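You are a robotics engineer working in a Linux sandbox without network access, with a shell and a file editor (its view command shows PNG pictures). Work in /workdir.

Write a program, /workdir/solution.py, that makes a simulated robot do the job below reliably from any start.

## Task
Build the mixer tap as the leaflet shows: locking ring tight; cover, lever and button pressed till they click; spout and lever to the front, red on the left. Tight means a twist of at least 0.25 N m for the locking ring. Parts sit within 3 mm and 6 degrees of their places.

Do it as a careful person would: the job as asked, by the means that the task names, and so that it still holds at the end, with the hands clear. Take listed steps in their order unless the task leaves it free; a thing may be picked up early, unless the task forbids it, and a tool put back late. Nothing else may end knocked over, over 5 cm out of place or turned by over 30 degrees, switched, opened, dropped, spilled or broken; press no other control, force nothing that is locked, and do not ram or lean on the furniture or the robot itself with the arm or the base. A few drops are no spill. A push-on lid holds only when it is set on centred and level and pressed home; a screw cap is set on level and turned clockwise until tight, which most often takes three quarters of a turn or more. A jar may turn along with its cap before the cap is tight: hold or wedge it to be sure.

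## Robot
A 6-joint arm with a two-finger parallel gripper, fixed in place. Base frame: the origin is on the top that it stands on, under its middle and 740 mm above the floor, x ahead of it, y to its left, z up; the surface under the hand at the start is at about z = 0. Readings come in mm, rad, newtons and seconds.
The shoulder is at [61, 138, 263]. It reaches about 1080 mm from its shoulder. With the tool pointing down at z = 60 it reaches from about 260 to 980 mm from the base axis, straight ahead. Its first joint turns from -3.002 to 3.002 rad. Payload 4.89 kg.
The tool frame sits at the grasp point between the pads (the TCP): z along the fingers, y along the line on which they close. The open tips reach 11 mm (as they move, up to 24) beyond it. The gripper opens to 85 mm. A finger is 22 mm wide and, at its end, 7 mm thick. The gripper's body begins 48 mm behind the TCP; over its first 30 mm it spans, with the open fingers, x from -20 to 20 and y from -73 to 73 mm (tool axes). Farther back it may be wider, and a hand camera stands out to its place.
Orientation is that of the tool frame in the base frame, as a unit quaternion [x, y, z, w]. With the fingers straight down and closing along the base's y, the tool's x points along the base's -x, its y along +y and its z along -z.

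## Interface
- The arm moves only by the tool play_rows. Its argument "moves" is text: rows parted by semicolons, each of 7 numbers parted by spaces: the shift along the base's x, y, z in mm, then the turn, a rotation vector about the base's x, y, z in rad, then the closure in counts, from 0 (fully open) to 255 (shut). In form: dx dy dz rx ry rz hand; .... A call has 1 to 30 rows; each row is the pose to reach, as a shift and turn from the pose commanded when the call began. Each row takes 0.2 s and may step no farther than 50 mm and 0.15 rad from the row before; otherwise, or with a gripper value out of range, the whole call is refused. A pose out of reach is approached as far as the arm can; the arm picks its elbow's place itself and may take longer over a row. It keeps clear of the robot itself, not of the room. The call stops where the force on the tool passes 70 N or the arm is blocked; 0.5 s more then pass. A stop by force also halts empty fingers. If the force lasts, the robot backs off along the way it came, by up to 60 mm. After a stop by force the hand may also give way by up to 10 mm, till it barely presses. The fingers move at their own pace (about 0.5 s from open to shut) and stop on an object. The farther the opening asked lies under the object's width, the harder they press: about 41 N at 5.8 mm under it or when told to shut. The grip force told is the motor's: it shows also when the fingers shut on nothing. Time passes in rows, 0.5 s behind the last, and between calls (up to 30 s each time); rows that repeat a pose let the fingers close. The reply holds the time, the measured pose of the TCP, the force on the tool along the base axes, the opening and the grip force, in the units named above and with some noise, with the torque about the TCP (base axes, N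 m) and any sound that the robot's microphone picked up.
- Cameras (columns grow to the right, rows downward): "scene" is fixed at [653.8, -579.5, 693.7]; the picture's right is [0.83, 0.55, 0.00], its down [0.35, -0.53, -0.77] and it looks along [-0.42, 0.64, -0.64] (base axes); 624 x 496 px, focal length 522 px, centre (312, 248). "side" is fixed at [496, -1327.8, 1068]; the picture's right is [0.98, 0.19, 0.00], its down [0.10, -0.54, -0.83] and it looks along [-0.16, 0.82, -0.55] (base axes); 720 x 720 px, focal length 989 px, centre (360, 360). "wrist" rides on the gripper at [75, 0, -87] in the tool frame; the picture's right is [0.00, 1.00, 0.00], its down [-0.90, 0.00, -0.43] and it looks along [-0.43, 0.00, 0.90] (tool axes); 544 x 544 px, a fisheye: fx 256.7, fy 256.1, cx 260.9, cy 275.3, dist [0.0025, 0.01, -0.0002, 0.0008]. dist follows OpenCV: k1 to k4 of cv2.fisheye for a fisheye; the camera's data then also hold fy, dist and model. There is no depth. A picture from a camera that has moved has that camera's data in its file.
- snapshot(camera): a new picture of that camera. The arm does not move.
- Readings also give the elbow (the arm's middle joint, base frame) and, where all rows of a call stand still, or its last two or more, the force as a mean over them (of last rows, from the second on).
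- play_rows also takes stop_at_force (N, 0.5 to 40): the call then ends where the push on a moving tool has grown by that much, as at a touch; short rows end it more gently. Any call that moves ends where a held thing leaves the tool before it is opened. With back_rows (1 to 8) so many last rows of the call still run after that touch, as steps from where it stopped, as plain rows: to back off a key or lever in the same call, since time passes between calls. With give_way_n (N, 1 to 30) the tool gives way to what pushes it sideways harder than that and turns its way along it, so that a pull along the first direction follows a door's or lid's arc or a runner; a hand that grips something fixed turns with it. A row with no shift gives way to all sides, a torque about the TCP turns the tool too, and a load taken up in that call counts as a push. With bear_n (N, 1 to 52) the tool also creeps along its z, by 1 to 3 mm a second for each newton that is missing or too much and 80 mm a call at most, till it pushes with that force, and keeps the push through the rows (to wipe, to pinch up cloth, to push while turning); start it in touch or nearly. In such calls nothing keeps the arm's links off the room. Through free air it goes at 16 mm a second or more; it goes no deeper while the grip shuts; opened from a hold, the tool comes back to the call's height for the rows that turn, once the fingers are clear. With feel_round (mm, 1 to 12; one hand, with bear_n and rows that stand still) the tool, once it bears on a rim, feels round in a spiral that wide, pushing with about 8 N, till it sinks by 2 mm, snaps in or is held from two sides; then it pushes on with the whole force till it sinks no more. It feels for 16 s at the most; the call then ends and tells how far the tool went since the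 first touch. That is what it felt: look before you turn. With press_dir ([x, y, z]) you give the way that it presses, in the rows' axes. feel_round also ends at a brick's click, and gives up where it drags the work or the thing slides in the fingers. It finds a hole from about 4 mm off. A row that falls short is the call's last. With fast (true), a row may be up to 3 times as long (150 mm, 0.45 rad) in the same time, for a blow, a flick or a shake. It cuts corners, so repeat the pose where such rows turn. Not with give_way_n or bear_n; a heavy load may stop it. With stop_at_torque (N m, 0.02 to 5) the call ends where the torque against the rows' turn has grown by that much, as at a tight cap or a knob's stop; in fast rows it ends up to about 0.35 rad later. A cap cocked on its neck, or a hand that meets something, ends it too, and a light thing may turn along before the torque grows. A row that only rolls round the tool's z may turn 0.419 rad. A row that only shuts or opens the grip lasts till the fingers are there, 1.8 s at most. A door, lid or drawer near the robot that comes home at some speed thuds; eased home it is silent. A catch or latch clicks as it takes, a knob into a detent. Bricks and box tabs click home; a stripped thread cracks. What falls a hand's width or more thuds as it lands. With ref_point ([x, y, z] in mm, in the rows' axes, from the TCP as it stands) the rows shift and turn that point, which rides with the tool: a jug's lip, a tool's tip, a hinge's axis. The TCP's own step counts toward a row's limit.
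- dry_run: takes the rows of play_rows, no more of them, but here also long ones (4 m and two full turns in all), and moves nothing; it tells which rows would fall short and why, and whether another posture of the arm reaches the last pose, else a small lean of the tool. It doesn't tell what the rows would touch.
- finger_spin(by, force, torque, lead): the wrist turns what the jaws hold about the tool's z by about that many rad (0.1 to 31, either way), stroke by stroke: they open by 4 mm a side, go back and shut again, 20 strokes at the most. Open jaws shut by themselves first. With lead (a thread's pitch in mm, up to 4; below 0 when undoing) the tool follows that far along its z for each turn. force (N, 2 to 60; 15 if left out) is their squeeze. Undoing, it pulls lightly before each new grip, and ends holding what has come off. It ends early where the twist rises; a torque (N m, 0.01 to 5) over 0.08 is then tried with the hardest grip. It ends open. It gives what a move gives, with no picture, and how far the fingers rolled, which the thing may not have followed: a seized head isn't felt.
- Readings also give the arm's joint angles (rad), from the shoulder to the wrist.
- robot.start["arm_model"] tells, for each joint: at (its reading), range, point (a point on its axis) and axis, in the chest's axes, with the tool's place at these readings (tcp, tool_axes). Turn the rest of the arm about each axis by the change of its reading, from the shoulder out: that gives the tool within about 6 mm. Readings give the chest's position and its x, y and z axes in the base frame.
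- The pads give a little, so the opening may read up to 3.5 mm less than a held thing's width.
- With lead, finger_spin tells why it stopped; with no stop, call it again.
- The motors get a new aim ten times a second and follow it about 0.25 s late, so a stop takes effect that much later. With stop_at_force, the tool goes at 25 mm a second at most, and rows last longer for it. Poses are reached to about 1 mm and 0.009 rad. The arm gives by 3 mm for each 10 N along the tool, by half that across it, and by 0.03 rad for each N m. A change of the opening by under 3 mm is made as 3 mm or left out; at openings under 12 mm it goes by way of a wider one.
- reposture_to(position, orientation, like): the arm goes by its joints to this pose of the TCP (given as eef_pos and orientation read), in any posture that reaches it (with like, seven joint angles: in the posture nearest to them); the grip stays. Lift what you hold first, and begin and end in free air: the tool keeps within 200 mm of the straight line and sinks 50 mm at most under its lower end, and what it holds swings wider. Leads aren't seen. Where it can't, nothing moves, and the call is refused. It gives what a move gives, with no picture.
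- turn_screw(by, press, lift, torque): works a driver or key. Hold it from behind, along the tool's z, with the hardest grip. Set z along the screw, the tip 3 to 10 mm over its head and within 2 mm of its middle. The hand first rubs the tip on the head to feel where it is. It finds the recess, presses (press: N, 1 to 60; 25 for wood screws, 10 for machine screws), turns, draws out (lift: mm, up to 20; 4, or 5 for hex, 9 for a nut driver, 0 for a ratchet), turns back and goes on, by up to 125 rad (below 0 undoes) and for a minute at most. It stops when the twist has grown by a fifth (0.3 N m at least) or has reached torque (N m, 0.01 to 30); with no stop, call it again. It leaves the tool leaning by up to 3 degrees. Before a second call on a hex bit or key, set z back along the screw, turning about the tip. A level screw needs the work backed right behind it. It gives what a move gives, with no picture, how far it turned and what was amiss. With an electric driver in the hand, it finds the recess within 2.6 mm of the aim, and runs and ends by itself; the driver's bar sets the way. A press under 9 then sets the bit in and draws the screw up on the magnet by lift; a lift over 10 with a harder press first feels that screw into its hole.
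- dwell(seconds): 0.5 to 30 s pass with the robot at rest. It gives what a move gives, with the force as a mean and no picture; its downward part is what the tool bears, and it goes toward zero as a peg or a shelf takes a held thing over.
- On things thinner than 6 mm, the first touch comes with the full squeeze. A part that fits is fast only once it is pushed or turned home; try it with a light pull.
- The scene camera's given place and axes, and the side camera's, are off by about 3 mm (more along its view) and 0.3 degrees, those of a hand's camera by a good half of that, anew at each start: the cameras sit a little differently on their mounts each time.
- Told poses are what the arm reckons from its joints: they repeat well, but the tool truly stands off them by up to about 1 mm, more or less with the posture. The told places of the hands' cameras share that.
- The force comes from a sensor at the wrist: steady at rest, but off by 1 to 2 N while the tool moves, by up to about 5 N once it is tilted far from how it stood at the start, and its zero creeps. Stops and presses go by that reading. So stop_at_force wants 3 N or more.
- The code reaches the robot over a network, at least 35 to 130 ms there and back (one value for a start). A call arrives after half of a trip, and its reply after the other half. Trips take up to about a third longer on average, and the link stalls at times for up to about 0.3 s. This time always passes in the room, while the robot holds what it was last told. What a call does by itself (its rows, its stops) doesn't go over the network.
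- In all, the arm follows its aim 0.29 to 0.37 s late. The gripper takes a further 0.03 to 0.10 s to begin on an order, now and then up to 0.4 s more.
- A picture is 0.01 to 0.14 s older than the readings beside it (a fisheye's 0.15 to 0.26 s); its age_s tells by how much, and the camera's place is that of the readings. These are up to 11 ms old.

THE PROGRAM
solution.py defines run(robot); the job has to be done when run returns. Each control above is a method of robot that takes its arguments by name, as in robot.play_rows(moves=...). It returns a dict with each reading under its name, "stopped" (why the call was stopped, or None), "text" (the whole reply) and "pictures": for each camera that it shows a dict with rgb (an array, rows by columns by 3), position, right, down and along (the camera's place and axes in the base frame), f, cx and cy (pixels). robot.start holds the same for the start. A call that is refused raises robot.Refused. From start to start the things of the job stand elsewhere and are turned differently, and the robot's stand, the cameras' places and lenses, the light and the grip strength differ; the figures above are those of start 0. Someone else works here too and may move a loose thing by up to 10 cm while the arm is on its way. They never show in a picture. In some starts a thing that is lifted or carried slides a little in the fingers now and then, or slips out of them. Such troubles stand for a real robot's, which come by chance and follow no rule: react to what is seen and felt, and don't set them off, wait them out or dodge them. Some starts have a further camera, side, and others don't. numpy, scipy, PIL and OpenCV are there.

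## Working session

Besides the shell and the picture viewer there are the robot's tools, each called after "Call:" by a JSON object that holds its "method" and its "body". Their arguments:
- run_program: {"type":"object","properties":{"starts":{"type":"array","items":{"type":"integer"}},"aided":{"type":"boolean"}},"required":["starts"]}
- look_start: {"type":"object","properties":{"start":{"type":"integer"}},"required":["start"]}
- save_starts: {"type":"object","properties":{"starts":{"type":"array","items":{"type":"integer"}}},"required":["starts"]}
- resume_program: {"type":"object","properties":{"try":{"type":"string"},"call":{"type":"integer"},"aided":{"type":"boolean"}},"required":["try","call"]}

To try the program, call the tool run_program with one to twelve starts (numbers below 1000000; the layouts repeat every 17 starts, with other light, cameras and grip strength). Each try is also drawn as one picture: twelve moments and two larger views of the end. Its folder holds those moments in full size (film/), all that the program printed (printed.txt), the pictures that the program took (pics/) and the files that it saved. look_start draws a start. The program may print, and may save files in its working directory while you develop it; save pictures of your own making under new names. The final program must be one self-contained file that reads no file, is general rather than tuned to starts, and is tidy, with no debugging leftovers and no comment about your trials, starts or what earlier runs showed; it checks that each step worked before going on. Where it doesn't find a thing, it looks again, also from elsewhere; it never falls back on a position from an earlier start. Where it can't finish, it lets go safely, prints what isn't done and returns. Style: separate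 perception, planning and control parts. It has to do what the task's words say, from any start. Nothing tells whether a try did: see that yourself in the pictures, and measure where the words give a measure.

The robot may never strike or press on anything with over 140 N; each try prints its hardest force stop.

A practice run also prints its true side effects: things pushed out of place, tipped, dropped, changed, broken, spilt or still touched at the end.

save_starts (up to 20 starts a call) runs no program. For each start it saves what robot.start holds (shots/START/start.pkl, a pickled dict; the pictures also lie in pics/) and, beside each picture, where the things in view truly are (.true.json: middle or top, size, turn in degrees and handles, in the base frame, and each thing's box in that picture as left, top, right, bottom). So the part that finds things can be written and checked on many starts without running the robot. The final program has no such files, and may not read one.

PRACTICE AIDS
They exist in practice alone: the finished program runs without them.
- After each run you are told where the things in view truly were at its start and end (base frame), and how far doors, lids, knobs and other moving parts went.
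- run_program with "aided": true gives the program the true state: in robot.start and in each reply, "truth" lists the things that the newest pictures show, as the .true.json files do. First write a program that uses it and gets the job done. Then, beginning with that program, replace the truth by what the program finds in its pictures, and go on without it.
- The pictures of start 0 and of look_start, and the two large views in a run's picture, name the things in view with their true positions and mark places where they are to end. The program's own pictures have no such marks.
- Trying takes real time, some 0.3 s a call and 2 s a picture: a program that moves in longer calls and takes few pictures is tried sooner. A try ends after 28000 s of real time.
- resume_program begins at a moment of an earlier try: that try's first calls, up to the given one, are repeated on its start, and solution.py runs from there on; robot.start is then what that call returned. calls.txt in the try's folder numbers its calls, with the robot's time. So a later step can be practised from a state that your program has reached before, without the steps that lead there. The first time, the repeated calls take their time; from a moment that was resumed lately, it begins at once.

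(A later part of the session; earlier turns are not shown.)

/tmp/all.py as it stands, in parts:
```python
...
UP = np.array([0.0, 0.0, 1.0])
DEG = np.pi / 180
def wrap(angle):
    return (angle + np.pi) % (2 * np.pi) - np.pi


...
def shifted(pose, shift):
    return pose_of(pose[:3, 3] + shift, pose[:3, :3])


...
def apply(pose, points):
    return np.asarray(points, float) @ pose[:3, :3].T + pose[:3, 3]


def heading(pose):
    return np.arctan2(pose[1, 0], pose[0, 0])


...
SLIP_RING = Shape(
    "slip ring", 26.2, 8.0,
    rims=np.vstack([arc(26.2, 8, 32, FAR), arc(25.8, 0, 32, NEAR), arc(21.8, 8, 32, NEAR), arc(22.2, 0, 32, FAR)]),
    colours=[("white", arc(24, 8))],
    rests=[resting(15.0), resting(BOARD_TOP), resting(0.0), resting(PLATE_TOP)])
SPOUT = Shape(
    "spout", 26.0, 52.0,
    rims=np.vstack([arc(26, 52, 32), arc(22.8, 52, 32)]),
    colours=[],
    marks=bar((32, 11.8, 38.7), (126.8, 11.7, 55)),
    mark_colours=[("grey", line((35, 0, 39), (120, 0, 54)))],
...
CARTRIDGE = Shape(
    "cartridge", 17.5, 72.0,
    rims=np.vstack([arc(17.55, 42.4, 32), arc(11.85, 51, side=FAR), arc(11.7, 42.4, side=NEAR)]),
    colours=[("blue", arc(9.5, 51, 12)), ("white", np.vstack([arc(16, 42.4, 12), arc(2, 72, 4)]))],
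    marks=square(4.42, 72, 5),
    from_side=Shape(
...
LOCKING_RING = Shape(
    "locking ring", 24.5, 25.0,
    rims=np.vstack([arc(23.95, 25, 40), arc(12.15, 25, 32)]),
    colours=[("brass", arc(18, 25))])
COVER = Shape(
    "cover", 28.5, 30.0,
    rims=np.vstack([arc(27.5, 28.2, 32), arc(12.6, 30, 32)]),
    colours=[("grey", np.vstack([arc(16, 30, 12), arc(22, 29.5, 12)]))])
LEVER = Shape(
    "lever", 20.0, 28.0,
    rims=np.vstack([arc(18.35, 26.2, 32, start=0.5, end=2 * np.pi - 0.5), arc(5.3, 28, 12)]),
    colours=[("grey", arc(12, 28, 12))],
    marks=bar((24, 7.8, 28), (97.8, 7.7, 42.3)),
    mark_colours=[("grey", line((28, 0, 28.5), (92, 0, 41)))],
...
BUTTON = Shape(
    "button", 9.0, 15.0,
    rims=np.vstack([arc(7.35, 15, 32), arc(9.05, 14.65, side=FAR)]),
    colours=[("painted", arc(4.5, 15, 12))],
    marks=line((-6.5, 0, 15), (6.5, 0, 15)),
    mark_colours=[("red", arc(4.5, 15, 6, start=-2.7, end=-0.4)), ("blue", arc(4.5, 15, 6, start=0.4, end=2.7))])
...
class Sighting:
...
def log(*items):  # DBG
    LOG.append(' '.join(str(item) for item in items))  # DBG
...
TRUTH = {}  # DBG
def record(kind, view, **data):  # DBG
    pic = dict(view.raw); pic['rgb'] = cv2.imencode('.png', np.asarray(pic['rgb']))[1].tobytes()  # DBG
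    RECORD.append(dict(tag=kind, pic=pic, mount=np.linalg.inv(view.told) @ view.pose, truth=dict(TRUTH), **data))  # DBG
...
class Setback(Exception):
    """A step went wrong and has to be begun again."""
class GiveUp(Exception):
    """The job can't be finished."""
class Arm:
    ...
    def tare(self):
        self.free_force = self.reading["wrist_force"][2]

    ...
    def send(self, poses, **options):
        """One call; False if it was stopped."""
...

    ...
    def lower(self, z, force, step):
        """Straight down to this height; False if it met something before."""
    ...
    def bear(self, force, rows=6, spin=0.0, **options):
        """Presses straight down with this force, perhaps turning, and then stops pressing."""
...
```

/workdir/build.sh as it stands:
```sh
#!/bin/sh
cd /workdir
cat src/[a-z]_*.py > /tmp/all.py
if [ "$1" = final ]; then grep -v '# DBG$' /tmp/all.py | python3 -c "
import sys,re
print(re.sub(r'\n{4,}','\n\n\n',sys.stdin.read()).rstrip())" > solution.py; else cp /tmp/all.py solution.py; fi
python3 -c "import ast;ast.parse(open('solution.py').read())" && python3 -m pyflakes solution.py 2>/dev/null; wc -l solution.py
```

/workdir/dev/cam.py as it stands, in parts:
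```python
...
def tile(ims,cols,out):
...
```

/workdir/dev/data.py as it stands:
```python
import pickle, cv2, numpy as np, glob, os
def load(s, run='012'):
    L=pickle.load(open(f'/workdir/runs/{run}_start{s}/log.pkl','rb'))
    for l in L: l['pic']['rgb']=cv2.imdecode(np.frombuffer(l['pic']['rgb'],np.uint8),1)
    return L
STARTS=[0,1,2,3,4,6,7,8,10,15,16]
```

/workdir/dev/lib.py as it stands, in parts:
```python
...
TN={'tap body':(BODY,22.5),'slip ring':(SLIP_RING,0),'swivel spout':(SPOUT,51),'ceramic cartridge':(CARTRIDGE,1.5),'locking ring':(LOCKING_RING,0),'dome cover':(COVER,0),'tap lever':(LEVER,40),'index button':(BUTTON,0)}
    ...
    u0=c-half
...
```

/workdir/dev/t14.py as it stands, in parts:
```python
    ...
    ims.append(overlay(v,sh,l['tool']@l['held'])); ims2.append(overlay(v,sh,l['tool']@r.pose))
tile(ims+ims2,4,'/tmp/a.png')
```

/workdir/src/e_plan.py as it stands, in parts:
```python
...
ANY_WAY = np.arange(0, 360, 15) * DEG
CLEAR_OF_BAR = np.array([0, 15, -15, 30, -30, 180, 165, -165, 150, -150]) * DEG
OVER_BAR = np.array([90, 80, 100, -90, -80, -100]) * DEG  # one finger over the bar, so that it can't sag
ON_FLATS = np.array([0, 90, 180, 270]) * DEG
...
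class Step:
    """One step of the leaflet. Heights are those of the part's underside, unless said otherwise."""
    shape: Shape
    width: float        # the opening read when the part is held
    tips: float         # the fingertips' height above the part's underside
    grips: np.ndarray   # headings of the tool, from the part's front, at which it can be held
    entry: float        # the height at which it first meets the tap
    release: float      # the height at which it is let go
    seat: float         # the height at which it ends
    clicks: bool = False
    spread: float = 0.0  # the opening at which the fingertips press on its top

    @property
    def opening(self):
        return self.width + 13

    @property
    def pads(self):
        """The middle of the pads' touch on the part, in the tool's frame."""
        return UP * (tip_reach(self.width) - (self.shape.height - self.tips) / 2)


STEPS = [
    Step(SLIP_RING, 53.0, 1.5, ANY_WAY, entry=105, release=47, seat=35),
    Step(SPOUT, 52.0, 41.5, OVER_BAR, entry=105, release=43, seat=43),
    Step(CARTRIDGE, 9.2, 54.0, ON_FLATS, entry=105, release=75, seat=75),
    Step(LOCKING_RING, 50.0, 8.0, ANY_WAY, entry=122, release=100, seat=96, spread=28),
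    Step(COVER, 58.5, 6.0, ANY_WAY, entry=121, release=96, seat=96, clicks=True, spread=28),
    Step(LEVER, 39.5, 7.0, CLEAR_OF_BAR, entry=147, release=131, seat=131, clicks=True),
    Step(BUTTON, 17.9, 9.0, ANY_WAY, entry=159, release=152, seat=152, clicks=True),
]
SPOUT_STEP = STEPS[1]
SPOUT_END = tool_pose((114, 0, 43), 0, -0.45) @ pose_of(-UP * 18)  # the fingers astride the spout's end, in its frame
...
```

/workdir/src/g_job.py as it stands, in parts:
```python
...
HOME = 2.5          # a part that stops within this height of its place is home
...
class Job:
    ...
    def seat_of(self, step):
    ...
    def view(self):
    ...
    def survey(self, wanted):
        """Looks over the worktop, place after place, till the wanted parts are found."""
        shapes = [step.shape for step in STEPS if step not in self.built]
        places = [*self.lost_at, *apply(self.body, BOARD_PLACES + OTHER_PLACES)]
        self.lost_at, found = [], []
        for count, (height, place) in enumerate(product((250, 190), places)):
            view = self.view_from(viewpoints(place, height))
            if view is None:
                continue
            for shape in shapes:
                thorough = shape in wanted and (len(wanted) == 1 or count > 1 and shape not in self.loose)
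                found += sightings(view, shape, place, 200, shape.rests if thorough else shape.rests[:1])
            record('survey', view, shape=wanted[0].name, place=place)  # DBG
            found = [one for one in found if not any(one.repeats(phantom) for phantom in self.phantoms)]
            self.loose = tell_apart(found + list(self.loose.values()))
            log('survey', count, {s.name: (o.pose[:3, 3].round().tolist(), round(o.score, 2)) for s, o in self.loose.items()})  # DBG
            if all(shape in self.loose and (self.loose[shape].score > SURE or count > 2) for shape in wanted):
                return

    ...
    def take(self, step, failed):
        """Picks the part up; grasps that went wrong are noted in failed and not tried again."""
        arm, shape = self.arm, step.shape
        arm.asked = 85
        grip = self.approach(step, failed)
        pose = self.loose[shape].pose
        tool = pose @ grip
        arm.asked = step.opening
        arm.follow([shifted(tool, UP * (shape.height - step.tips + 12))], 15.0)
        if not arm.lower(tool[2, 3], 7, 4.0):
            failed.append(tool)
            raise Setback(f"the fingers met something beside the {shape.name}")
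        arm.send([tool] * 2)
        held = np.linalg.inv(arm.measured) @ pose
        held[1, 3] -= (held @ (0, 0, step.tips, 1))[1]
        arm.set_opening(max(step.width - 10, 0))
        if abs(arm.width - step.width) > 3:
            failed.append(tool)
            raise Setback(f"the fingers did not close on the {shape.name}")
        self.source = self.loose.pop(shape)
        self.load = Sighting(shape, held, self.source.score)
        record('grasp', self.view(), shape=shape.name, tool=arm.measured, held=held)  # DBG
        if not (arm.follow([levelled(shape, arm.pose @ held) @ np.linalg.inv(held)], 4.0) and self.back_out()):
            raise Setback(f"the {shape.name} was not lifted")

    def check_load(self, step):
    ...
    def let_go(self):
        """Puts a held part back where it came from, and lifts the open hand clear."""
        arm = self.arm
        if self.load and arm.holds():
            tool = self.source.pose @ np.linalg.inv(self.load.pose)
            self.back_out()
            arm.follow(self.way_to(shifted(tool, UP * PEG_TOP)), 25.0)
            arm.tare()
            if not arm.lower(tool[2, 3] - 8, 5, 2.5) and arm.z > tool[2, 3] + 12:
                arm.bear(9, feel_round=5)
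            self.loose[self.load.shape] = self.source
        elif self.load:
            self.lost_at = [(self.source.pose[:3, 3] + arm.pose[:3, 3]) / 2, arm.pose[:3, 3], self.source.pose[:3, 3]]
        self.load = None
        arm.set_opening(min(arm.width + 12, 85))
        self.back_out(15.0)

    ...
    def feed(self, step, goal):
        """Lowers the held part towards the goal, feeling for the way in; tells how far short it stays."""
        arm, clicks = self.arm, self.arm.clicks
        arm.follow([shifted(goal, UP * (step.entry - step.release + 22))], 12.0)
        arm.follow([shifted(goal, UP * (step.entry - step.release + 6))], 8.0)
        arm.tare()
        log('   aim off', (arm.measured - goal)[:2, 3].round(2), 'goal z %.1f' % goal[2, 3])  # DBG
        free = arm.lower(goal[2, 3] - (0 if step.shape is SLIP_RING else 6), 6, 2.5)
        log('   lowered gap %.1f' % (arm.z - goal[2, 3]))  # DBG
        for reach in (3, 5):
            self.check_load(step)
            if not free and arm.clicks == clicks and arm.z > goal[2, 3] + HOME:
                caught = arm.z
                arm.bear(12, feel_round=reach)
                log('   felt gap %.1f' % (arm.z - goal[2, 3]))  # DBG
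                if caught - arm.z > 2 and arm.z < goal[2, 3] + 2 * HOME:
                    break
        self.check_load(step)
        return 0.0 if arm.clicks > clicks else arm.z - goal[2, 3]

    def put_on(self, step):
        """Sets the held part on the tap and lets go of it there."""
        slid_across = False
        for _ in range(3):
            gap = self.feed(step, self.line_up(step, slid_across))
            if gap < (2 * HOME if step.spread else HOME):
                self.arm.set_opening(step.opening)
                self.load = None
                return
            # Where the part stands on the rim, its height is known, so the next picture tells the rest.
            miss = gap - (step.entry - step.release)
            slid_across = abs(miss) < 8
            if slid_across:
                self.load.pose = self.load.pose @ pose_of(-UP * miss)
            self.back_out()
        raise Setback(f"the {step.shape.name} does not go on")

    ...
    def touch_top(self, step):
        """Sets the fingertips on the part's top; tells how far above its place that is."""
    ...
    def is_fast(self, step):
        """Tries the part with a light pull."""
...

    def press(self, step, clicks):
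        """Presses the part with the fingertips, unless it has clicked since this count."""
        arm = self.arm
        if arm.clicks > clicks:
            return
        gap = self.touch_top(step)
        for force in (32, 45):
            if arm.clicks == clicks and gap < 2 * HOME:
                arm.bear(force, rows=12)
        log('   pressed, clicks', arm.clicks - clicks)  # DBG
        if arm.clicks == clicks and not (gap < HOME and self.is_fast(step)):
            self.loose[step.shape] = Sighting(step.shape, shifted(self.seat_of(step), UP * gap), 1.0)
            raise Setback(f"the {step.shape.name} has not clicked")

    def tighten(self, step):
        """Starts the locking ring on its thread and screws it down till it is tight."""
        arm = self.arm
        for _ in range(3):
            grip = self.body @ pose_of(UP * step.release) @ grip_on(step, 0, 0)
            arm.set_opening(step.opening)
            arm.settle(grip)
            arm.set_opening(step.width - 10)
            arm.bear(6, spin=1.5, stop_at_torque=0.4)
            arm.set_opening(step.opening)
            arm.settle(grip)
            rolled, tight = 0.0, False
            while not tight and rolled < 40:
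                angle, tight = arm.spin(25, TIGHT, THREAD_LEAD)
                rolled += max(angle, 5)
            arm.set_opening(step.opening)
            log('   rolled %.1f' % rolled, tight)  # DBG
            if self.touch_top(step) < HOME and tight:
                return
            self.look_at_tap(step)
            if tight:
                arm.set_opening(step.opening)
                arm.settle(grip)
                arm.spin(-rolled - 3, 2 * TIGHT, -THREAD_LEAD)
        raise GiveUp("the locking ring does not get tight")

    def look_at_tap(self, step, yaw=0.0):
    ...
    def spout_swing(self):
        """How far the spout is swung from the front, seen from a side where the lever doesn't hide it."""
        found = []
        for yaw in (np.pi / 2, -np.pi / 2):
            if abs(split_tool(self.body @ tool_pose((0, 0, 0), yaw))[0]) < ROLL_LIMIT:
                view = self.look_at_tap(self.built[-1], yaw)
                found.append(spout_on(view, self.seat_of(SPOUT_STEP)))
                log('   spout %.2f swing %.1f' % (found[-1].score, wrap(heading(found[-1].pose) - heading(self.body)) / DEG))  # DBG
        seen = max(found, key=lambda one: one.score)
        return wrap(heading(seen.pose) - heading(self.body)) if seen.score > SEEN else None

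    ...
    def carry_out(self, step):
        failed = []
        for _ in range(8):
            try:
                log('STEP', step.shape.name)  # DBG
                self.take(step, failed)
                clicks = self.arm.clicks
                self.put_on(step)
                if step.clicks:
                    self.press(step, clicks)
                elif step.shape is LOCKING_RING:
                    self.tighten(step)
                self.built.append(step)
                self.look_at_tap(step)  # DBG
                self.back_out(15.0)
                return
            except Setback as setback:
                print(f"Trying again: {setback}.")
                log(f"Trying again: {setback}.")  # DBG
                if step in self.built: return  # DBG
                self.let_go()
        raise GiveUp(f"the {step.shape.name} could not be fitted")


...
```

Call:
{"method": "run_program", "body": {"starts": [17,19,20,25], "aided": true}}

```text
start 17: the program ran to its end; ended at 613 s after 319 calls; force stops 1, the hardest at 70 N; side effects: none; picture: runs/016_start17/film.png
truly, at the start (base frame, mm): slip ring middle [-10.0, 345.0, 19.0], turned -57.0 degrees; swivel spout middle [127.0, 284.0, 35.0], turned -57.0 degrees; ceramic cartridge middle [121.0, 391.0, 44.0], turned -152.0 degrees; locking ring middle [457.0, 9.0, 21.0], turned -79.0 degrees; dome cover middle [388.0, -81.0, 23.0], turned -77.0 degrees; tap lever middle [584.0, -108.0, 30.0], turned 29.0 degrees; index button middle [526.0, -187.0, 16.0], turned 54.0 degrees; leaflet middle [417.0, 368.0, 133.0], turned -46.0 degrees
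truly, at the end (base frame, mm): slip ring middle [335.0, 165.0, 39.0], turned -89.0 degrees; swivel spout middle [299.0, 129.0, 70.0], turned -45.0 degrees; ceramic cartridge middle [333.0, 164.0, 111.0], turned -45.0 degrees; locking ring middle [334.0, 165.0, 108.0], turned -43.0 degrees; dome cover middle [334.0, 165.0, 111.0], turned 18.0 degrees; tap lever middle [307.0, 137.0, 153.0], turned -44.0 degrees; index button middle [334.0, 165.0, 160.0], turned -44.0 degrees; tap body middle [319.0, 149.0, 53.0], turned -45.0 degrees; leaflet middle [417.0, 368.0, 133.0], turned -46.0 degrees; lever board middle [514.0, -59.0, 11.0], turned -45.0 degrees; spout board middle [76.0, 322.0, 19.0], turned -58.0 degrees
Trying again: the cartridge does not go on.
Trying again: the cover was not lifted.
Trying again: the arm was stopped on its way.
The tap is built.

start 19: the program ran to its end; ended at 466 s after 270 calls; force stops 0; side effects: none; picture: runs/016_start19/film.png
truly, at the start (base frame, mm): slip ring middle [227.0, 401.0, 19.0], turned -88.0 degrees; swivel spout middle [315.0, 280.0, 35.0], turned -88.0 degrees; ceramic cartridge middle [313.0, 342.0, 44.0], turned -160.0 degrees; locking ring middle [326.0, -96.0, 21.0], turned 51.0 degrees; dome cover middle [422.0, -276.0, 23.0], turned -34.0 degrees; tap lever middle [368.0, -178.0, 30.0], turned 93.0 degrees; index button middle [253.0, -308.0, 16.0], turned -6.0 degrees; leaflet middle [561.0, 84.0, 133.0], turned -91.0 degrees; tap body middle [331.0, 80.0, 53.0], turned -90.0 degrees; lever board middle [320.0, -205.0, 11.0], turned -90.0 degrees
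truly, at the end (base frame, mm): slip ring middle [353.0, 79.0, 39.0], turned -136.0 degrees; swivel spout middle [302.0, 80.0, 70.0], turned -91.0 degrees; ceramic cartridge middle [351.0, 80.0, 111.0], turned -91.0 degrees; locking ring middle [353.0, 80.0, 108.0], turned 73.0 degrees; dome cover middle [353.0, 80.0, 111.0], turned -68.0 degrees; tap lever middle [313.0, 80.0, 153.0], turned -90.0 degrees; index button middle [353.0, 80.0, 160.0], turned -88.0 degrees; tap body middle [330.0, 80.0, 53.0], turned -90.0 degrees; leaflet middle [561.0, 84.0, 133.0], turned -91.0 degrees; spout board middle [289.0, 339.0, 19.0], turned -88.0 degrees; lever board middle [323.0, -205.0, 11.0], turned -89.0 degrees
Trying again: the fingers did not close on the cover.
The tap is built.

start 20: the program ran to its end; ended at 1183 s after 680 calls; force stops 0; side effects: none; picture: runs/016_start20/film.png
truly, at the start (base frame, mm): slip ring middle [-10.0, 363.0, 19.0], turned -54.0 degrees; swivel spout middle [130.0, 310.0, 35.0], turned -54.0 degrees; ceramic cartridge middle [107.0, 387.0, 44.0], turned 105.0 degrees; locking ring middle [452.0, 57.0, 21.0], turned -39.0 degrees; dome cover middle [400.0, -72.0, 23.0], turned -169.0 degrees; tap lever middle [575.0, -20.0, 30.0], turned 82.0 degrees; index button middle [395.0, 34.0, 16.0], turned -10.0 degrees; spout board middle [77.0, 345.0, 19.0], turned -54.0 degrees; leaflet middle [440.0, 341.0, 133.0], turned -45.0 degrees; tap body middle [283.0, 184.0, 53.0], turned -45.0 degrees
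truly, at the end (base frame, mm): slip ring middle [301.0, 200.0, 39.0], turned -91.0 degrees; swivel spout middle [264.0, 164.0, 70.0], turned -46.0 degrees; ceramic cartridge middle [300.0, 199.0, 111.0], turned -45.0 degrees; locking ring middle [300.0, 200.0, 108.0], turned -5.0 degrees; dome cover middle [300.0, 200.0, 111.0], turned -93.0 degrees; tap lever middle [272.0, 172.0, 153.0], turned -45.0 degrees; index button middle [363.0, -15.0, 16.0], turned -39.0 degrees; lever board middle [477.0, -25.0, 11.0], turned -45.0 degrees
Trying again: the slip ring does not go on.
Trying again: the cartridge does not go on.
Trying again: the button has moved.
Trying again: the button is not where it was.
Trying again: the button is not to be seen.
Trying again: the button is not to be seen.
Trying again: the button is not to be seen.
Trying again: the button is not to be seen.
Trying again: the button is not to be seen.
Trying again: the button is not to be seen.
Stopped: the button could not be fitted. Not done: button.

start 25: the program ran to its end; ended at 445 s after 252 calls; force stops 0; side effects: none; picture: runs/016_start25/film.png
truly, at the start (base frame, mm): slip ring middle [832.0, -216.0, 19.0], turned 167.0 degrees; swivel spout middle [692.0, -269.0, 35.0], turned 167.0 degrees; ceramic cartridge middle [845.0, -301.0, 44.0], turned 88.0 degrees; locking ring middle [148.0, -252.0, 21.0], turned -10.0 degrees; dome cover middle [236.0, -256.0, 23.0], turned 20.0 degrees; tap lever middle [118.0, -347.0, 30.0], turned 97.0 degrees; index button middle [210.0, -323.0, 16.0], turned -116.0 degrees; leaflet middle [449.0, -536.0, 133.0], turned -177.0 degrees; tap body middle [480.0, -330.0, 53.0], turned -180.0 degrees; lever board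 middle [198.0, -284.0, 11.0], turned -176.0 degrees
truly, at the end (base frame, mm): slip ring middle [479.0, -353.0, 39.0], turned 104.0 degrees; swivel spout middle [480.0, -302.0, 70.0], turned 179.0 degrees; ceramic cartridge middle [479.0, -352.0, 111.0], turned -180.0 degrees; locking ring middle [480.0, -353.0, 108.0], turned -33.0 degrees; dome cover middle [480.0, -353.0, 111.0], turned 4.0 degrees; tap lever middle [480.0, -313.0, 153.0], turned 179.0 degrees; index button middle [479.0, -353.0, 160.0], turned 179.0 degrees; tap body middle [480.0, -331.0, 53.0], turned 180.0 degrees; leaflet middle [449.0, -536.0, 133.0], turned -177.0 degrees; spout board middle [755.0, -260.0, 19.0], turned 167.0 degrees; lever board middle [198.0, -284.0, 11.0], turned -176.0 degrees
The tap is built.
```

```bash
cd /workdir; python3 dev/sum.py 016 | cut -c1-330; grep -B4 -A6 'stopped in row.*70\|passed\|blocked' runs/016_start17/log.txt | head -30 | cut -c1-220
```

```text
== 17 
  slip: k0.65(0.3 -0.1 0.2 p-0.1 y-0.0) L-0.3 
  spou: k0.70(0.7 -0.8 0.5 p0.1 y2.2) L0.6 
  cart: k0.53(0.2 -0.1 0.4 p-0.2 y-0.0) L3.8 F4.0 F3.6 k0.53(0.3 -0.5 0.2 p0.0 y0.1) L30.9 F3.6 k0.51(-0.5 0.1 -0.2 p-0.2 y0.0) L3.2 F3.4 F3.0 !!cartridge does not go on. 
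  cart: k0.52(-0.6 0.1 -0.4 p-0.2 y-0.0) L0.3 
  lock: k0.66(0.2 -0.2 0.1 p0.1 y-0.0) L0.3 rolled 17.7 True T-0.3 
  cove: !!cover was not lifted. 
  cove: SLID0.67>0.59(0.3 -0.5 3.2 p0.9 y0.0) L0.6 T0.5 <snap> LEFT@z149. P1 
  leve: k0.74(-0.7 -0.5 -0.4 p-0.2 y-0.3) L1.3 T1.0 <snap> P1 
  butt: LEFT@z135.4 !!arm was stopped on its way. 
  butt: k0.60(-1.5 0.1 -1.1 p-0.0 y0.1) L6.8 <snap> F-0.2 spout 0.68 swing -0.2 spout 0.69 swing -0.0
== 19 
  slip: k0.66(0.2 -0.2 0.0 p-0.2 y-0.0) L0.2 
  spou: k0.66(0.1 0.9 0.2 p0.0 y0.0) L0.4 
  cart: k0.58(0.5 -0.0 0.6 p-0.1 y-0.0) L-0.6 
  lock: lean11 k0.80(0.2 -0.1 0.2 p0.1 y0.1) L0.2 rolled 18.1 True T-0.1 
  cove: !!fingers did not close on the cover. 
  cove: SLID0.68>0.60(0.2 -0.4 2.8 p0.8 y0.0) L0.5 T0.6 <snap> LEFT@z149.2 P1 
  leve: k0.75(1.0 -0.9 0.8 p-0.2 y-0.2) L4.3 F-0.1 T1.0 <snap> P1 
  butt: k0.73(-0.2 -0.3 -0.2 p-0.0 y2.3) <snap> L-1.2 spout 0.65 swing -0.3 spout 0.73 swing -0.8
== 20 
  slip: SLID0.63>0.39(-0.2 -0.5 -7.1 p-1.2 y-0.0) L4.0 F4.0 F4.3 k0.68(-0.0 -0.1 0.1 p0.1 y-0.0) L4.2 F4.1 F4.1 k0.63(-0.7 -0.1 -0.8 p-0.3 y0.0) L5.0 F4.8 F4.8 !!slip ring does not go on. 
  slip: SLID0.60>0.49(-0.2 -0.6 -4.0 p-0.9 y-0.0) L1.1 
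  spou: k0.68(0.2 -0.5 0.1 p0.2 y0.6) L0.8 
  cart: k0.47(-1.3 -0.5 -0.7 p-0.3 y-0.0) L30.4 F3.6 k0.50(0.2 -0.5 0.2 p-0.1 y0.1) L30.2 F3.0 k0.52(0.0 0.6 0.1 p-0.2 y0.0) L5.5 F5.5 F5.5 !!cartridge does not go on. 
  cart: k0.55(-1.5 -0.7 -1.1 p-0.2 y0.1) L0.7 
  lock: k0.73(-0.1 -0.8 -0.1 p0.1 y-0.1) L6.1 F6.0 F5.9 SLID0.73>0.52(0.3 0.0 4.9 p0.5 y0.0) L0.7 rolled 17.4 True T0.0 
  cove: k0.64(1.3 -1.0 1.2 p0.0 y0.0) L25.7 <snap> F0.3 
  leve: k0.66(-1.3 -0.4 -1.0 p-0.1 y-0.1) L2.0 T1.2 <snap> P1 
  butt: again 0.00 !!button has moved. 
  butt: !!button is not where it was. 
  butt: !!button is not to be seen. 
  butt: !!button is not to be seen. 
  butt: !!button is not to be seen. 
  butt: !!button is not to be seen. 
  butt: !!button is not to be seen. 
  butt: !!button is not to be seen.
== 25 
  slip: k0.72(-0.3 -0.5 -0.3 p-0.1 y-0.0) L0.4 
  spou: k0.72(0.6 -0.6 0.4 p0.2 y1.2) L0.6 
  cart: k0.60(-1.1 0.1 -0.5 p-0.4 y-0.0) L0.7 
  lock: lean11 k0.77(0.1 -0.4 0.1 p0.0 y0.1) L0.3 rolled 22.8 True T-0.4 
  cove: k0.70(0.3 -0.4 0.2 p0.1 y-0.0) L1.0 T0.3 <snap> LEFT@z149.2 P1 
  leve: lean11 k0.46(0.3 0.8 0.2 p-0.0 y-1.3) L13.9 <snap> F0.0 
  butt: k0.75(-1.0 -0.7 -0.7 p-0.0 y-0.5) L4.1 <snap> F-0.8 spout 0.54 swing -0.3 spout 0.71 swing -0.7
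   settled 0.82 [0.0 0.0 0.0 | -0.7 0.5 -0.0]
      t411 [388.  -79.7  69.5] F[-0.4  0.5  0.2] w71.2 
      t414 [387.9 -79.1  34.9] F[-0.8  2.   6.7] w72.0 
      t415 [387.9 -79.1  34.9] F[-0.8  2.   7. ] w72.0 
      t416 [388.1 -80.8  38.9] F[ 0.1 -1.   2.8] w57.6 stops so far: 1, the hardest at 70 N / stopped in row 1: the force on the tool passed its limit at 70 N (the readings are from after the stop); the commanded pose is
      picture
      t417 [388.7 -79.2  40.4] F[-0.2  0.5 -0.2] w57.6 stops so far: 1, the hardest at 70 N
Trying again: the cover was not lifted.
      t420 [388.6 -79.3  81.5] F[-0.7  0.7 -0.5] w57.6 stops so far: 1, the hardest at 70 N
      t421 [387.8 -79.5  74.5] F[-0.9  0.9  0.8] w57.6 stops so far: 1, the hardest at 70 N
      t425 [388.1 -79.6  39.1] F[-0.7  0.6  1.8] w57.6 stops so far: 1, the hardest at 70 N / stopped in row 18: FORCE; 's line, as far along as the tool got
```

```bash
cd /workdir/dev; cat > t10.py <<'EOF'
from lib import *
N={sh.name:n for n,(sh,_) in TN.items()}
CZ={'slip ring':4,'spout':26,'cartridge':36,'locking ring':12.5,'cover':15,'lever':21.5,'button':7.5}
run=sys.argv[1]
for s in sys.argv[2:]:
  L=load(s,run); print('==',s)
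  for name in CZ:
    out=[]
    for l in L:
        if l['tag'] in('grasp','hand') and l['shape']==name:
            t=l['truth'][N[name]]; sh,off=TN[N[name]]
            if l['tag']=='grasp': held=l['held']
            e=apply(l['tool']@held,[(off,0,CZ[name])])[0]
            d=(np.array(t['centre'])-e)@l['tool'][:3,:3]
            out.append('%s[%.1f %.1f %.1f t%d y%.0f]'%(l['tag'][0],*d,t['tilt'],wrap((t['yaw']-90)*DEG-heading(l['tool']@held))/DEG if sh.keyed else 0))
    print('  ',name[:6],' '.join(out[:7]))
EOF
python3 t10.py 016 17 19 20 25
```

```text
== 17
   slip r g[-0.1 0.7 -0.1 t0 y0] h[-0.3 -0.3 -0.3 t0 y0]
   spout g[-0.5 -0.2 -2.4 t2 y-1] h[0.6 -0.2 -2.5 t1 y-1]
   cartri g[-0.0 0.3 -0.1 t0 y0] h[-0.9 -0.8 4.0 t0 y0] h[-1.2 -0.5 3.5 t1 y1] h[-1.1 -0.8 3.4 t1 y-0] g[0.0 0.9 -0.1 t0 y-0] h[-0.7 -0.5 0.0 t0 y0]
   lockin g[0.0 -0.2 -0.5 t0 y0] h[0.2 0.2 0.4 t0 y0]
   cover g[0.8 0.4 4.0 t0 y0] g[0.3 -0.3 2.8 t1 y0] h[0.0 -0.3 3.5 t1 y0]
   lever g[-0.2 -0.8 -0.5 t0 y0] h[-0.1 -0.4 -0.5 t0 y1]
   button g[-0.5 -0.2 -0.5 t0 y1] g[-0.7 -0.0 -1.5 t3 y0] h[-1.3 -0.1 -1.0 t3 y-0]
== 19
   slip r g[-0.6 0.4 -1.1 t1 y0] h[-0.4 0.1 -1.2 t1 y0]
   spout g[-0.4 0.3 -2.4 t3 y-0] h[-0.6 0.1 -1.8 t1 y0]
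   cartri g[-0.4 0.6 -0.1 t0 y0] h[-0.3 0.3 -0.3 t0 y0]
   lockin g[-1.0 0.2 -0.6 t0 y0] h[-0.6 0.0 -0.4 t0 y0]
   cover g[-1.1 -0.6 0.1 t0 y0] h[-0.8 0.4 2.5 t0 y0]
   lever g[1.0 -0.1 -0.4 t0 y1] h[1.3 -0.6 -0.3 t0 y1]
   button g[-0.3 -0.5 -1.6 t3 y1] h[-1.2 -0.1 -1.7 t2 y1]
== 20
   slip r g[0.3 0.2 -1.1 t0 y0] h[0.1 -0.1 -6.6 t0 y0] h[0.7 -0.1 -7.1 t1 y0] h[0.6 -0.0 -9.6 t1 y0] g[0.1 -0.7 -1.1 t1 y0] h[0.1 -0.4 -4.2 t1 y0]
   spout g[-0.8 0.3 -2.1 t2 y0] h[-0.0 0.6 -2.6 t1 y-0]
   cartri g[-1.1 -0.0 0.1 t0 y-0] h[-1.4 -0.6 2.7 t0 y-0] h[-0.9 -1.0 2.4 t1 y-0] h[-1.2 0.3 2.4 t0 y-0] g[-0.1 -0.2 -0.0 t0 y1] h[-0.9 -0.2 -0.0 t0 y-0]
   lockin g[0.4 -1.1 -0.5 t0 y0] h[0.4 -0.6 -0.3 t0 y0] h[0.3 -0.5 5.5 t1 y0]
   cover g[0.9 -0.9 -0.0 t0 y0] h[1.2 -0.5 1.9 t0 y0]
   lever g[-1.0 1.2 -0.4 t0 y-1] h[-1.2 -0.0 -0.8 t0 y-1]
   button 
== 25
   slip r g[-0.6 -0.3 -1.0 t1 y0] h[-0.7 -0.0 -0.3 t0 y0]
   spout g[0.7 0.2 -2.3 t2 y-0] h[0.6 -0.2 -2.8 t2 y0]
   cartri g[-0.2 0.6 0.0 t0 y1] h[-0.4 0.5 0.1 t1 y0]
   lockin g[0.2 -0.6 -0.4 t0 y0] h[0.6 0.2 -0.2 t0 y0]
   cover g[0.3 -0.1 0.1 t0 y0] h[0.7 0.6 0.2 t0 y0]
   lever g[0.0 -0.0 -0.5 t0 y0] h[1.0 0.2 -0.1 t1 y0]
   button g[-0.2 -0.3 -1.5 t4 y1] h[-0.6 0.1 -1.4 t4 y0]
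```

```bash
cd /workdir; awk '/STEP button/{f=1} f' runs/016_start20/log.txt | grep -v '^      ' | head -16 | cut -c1-200; cd dev; python3 - <<'EOF'
from lib import *
L=load(20,'016')
ims=[]
for l in L:
    if l['shape']=='button' and l['tag'] in('spot','above','survey'):
        im=cv2.resize(l['pic']['rgb'][60:400,92:432],(400,400)); cv2.putText(im,l['tag'],(5,20),0,.7,(255,0,255),2); ims.append(im)
tile(ims[:4],4,'/tmp/a.png')
EOF
```

```text
STEP button
   spot button 0.91 [395.3  34.1  23.6] tilt 0.1 [-0.6 -0.4 1.1 | 0.0 0.1 0.6]
   grip yaw 0 lean 0 room 73.9
   TRUTH index button [395.0, 34.0, 16.0] -> [363.0, -15.0, 16.0] yaw -11.0 -39.0 tilt 180
   both 0.00 [395.3  34.1  23.8] tilt 0.1 [0.0 -0.0 0.2 | 0.0 0.1 -0.1]
   again 0.00
Trying again: the button has moved.
STEP button
   spot button 0.01 [402.9  33.6  23.4] tilt 0.1 [7.5 -0.5 -0.2 | -0.0 -0.0 -120.9]
Trying again: the button is not where it was.
STEP button
survey 0 {}
survey 1 {}
survey 2 {}
survey 3 {}
survey 4 {}
```

View /tmp/a.png

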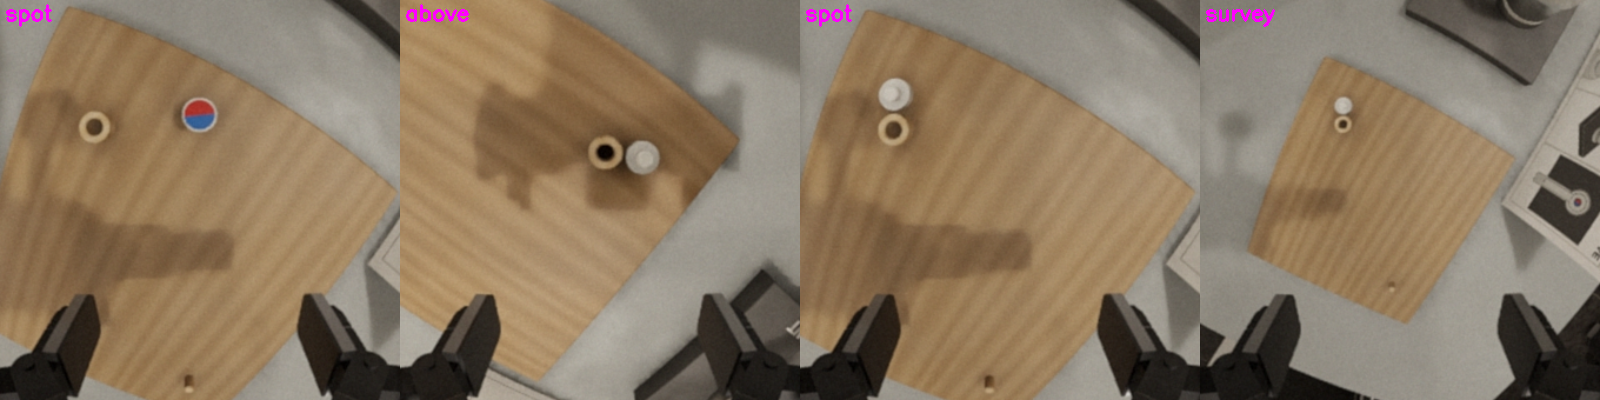

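```bash
cd /workdir; python3 - <<'EOF'
p='/workdir/src/e_plan.py'; s=open(p).read()
a=s.index('    clicks: bool = False'); b=s.index('    @property\n    def opening')
s=s[:a]+'''    spread: float       # the opening at which the fingertips touch its top
    clicks: bool = False

'''+s[b:]
a=s.index('STEPS = ['); b=s.index('SPOUT_STEP')
s=s[:a]+'''STEPS = [
    Step(SLIP_RING, 53.0, 1.5, ANY_WAY, entry=105, release=51, seat=35, spread=45),
    Step(SPOUT, 52.0, 41.0, OVER_BAR, entry=105, release=43, seat=43, spread=46),
    Step(CARTRIDGE, 9.2, 54.0, ON_FLATS, entry=105, release=75, seat=75, spread=0),
    Step(LOCKING_RING, 50.0, 8.0, ANY_WAY, entry=122, release=100, seat=96, spread=28),
    Step(COVER, 58.5, 8.0, ANY_WAY, entry=121, release=97, seat=96, spread=28, clicks=True),
    Step(LEVER, 39.5, 8.0, CLEAR_OF_BAR, entry=147, release=132, seat=131, spread=0, clicks=True),
    Step(BUTTON, 17.9, 8.5, ANY_WAY, entry=159, release=152, seat=152, spread=0, clicks=True),
]
'''+s[b:]
s=s.replace('''    @property
    def pads(self):''','''    @property
    def engaged(self):
        """How far short of the release it may stop and still be sure to be on the tap."""
        return 0.4 * (self.entry - self.release)

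    @property
    def pads(self):''')
open(p,'w').write(s)
p='/workdir/src/g_job.py'; s=open(p).read()
s=s.replace('''        if not arm.lower(tool[2, 3], 7, 4.0):
            failed.append(tool)
            raise Setback(f"the fingers met something beside the {shape.name}")
        arm.send([tool] * 2)
''','''        arm.tare()
        if not arm.lower(tool[2, 3] - min(1.5, step.tips - 1.5), 4, 3.0) or arm.push > 3:
            failed.append(tool)
            raise Setback(f"the fingers met something beside the {shape.name}")
        arm.send([tool] * 2)
''')
a=s.index('        for reach in (3, 5):'); b=s.index('        return 0.0 if arm.clicks')
s=s[:a]+'''        for reach, near_enough in ((3, max(HOME, step.release - step.seat)), (5, step.engaged)):
            self.check_load(step)
            if not free and arm.clicks == clicks and arm.z > goal[2, 3] + near_enough:
                arm.bear(12, feel_round=reach)
                log('   felt gap %.1f' % (arm.z - goal[2, 3]))  # DBG
        self.check_load(step)
'''+s[b:]
s=s.replace("if gap < (2 * HOME if step.spread else HOME):","if gap < step.engaged:")
a=s.index('    def press(self'); b=s.index('    def tighten')
s=s[:a]+'''    def press(self, step, clicks):
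        """Presses the part home with the fingertips; one that clicks must do so after this count."""
        arm = self.arm
        if step.clicks and arm.clicks > clicks:
            return
        gap = self.touch_top(step)
        if step.clicks:
            for force in (32, 45):
                if arm.clicks == clicks and gap < 2 * HOME:
                    arm.bear(force, rows=12)
            log('   pressed, clicks', arm.clicks - clicks)  # DBG
            home = arm.clicks > clicks or gap < HOME and self.is_fast(step)
        else:
            if gap > HOME:
                arm.bear(12)
                gap = self.touch_top(step)
            home = gap < HOME
        if not home:
            self.loose[step.shape] = Sighting(step.shape, shifted(self.seat_of(step), UP * gap), 1.0)
            raise Setback(f"the {step.shape.name} is not home")

'''+s[b:]
s=s.replace('''                if step.clicks:
                    self.press(step, clicks)
                elif step.shape is LOCKING_RING:
                    self.tighten(step)
''','''                if step.shape is LOCKING_RING:
                    self.tighten(step)
                elif step.shape is not SLIP_RING:  # the spout's height tells whether that is home
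                    self.press(step, clicks)
''')
s=s.replace('''                self.look_at_tap(step)  # DBG
''','').replace('''                if step in self.built: return  # DBG
''','')
s=s.replace('''        record('grasp', self.view(), shape=shape.name, tool=arm.measured, held=held)  # DBG
''','')
s=s.replace('''        for count, (height, place) in enumerate(product((250, 190), places)):
''','''        for count, (height, place) in enumerate(product((250, 190), places)):
            if TRUTH and count > 3 and len(wanted) == 1: raise GiveUp('lost')  # DBG
''')
open(p,'w').write(s)
p='/workdir/dev/t10.py'; s=open(p).read()
s=s.replace("if l['tag']=='grasp': held=l['held']","held=l['held']")
open(p,'w').write(s)
EOF
./build.sh
```

```text
1409 solution.py
```

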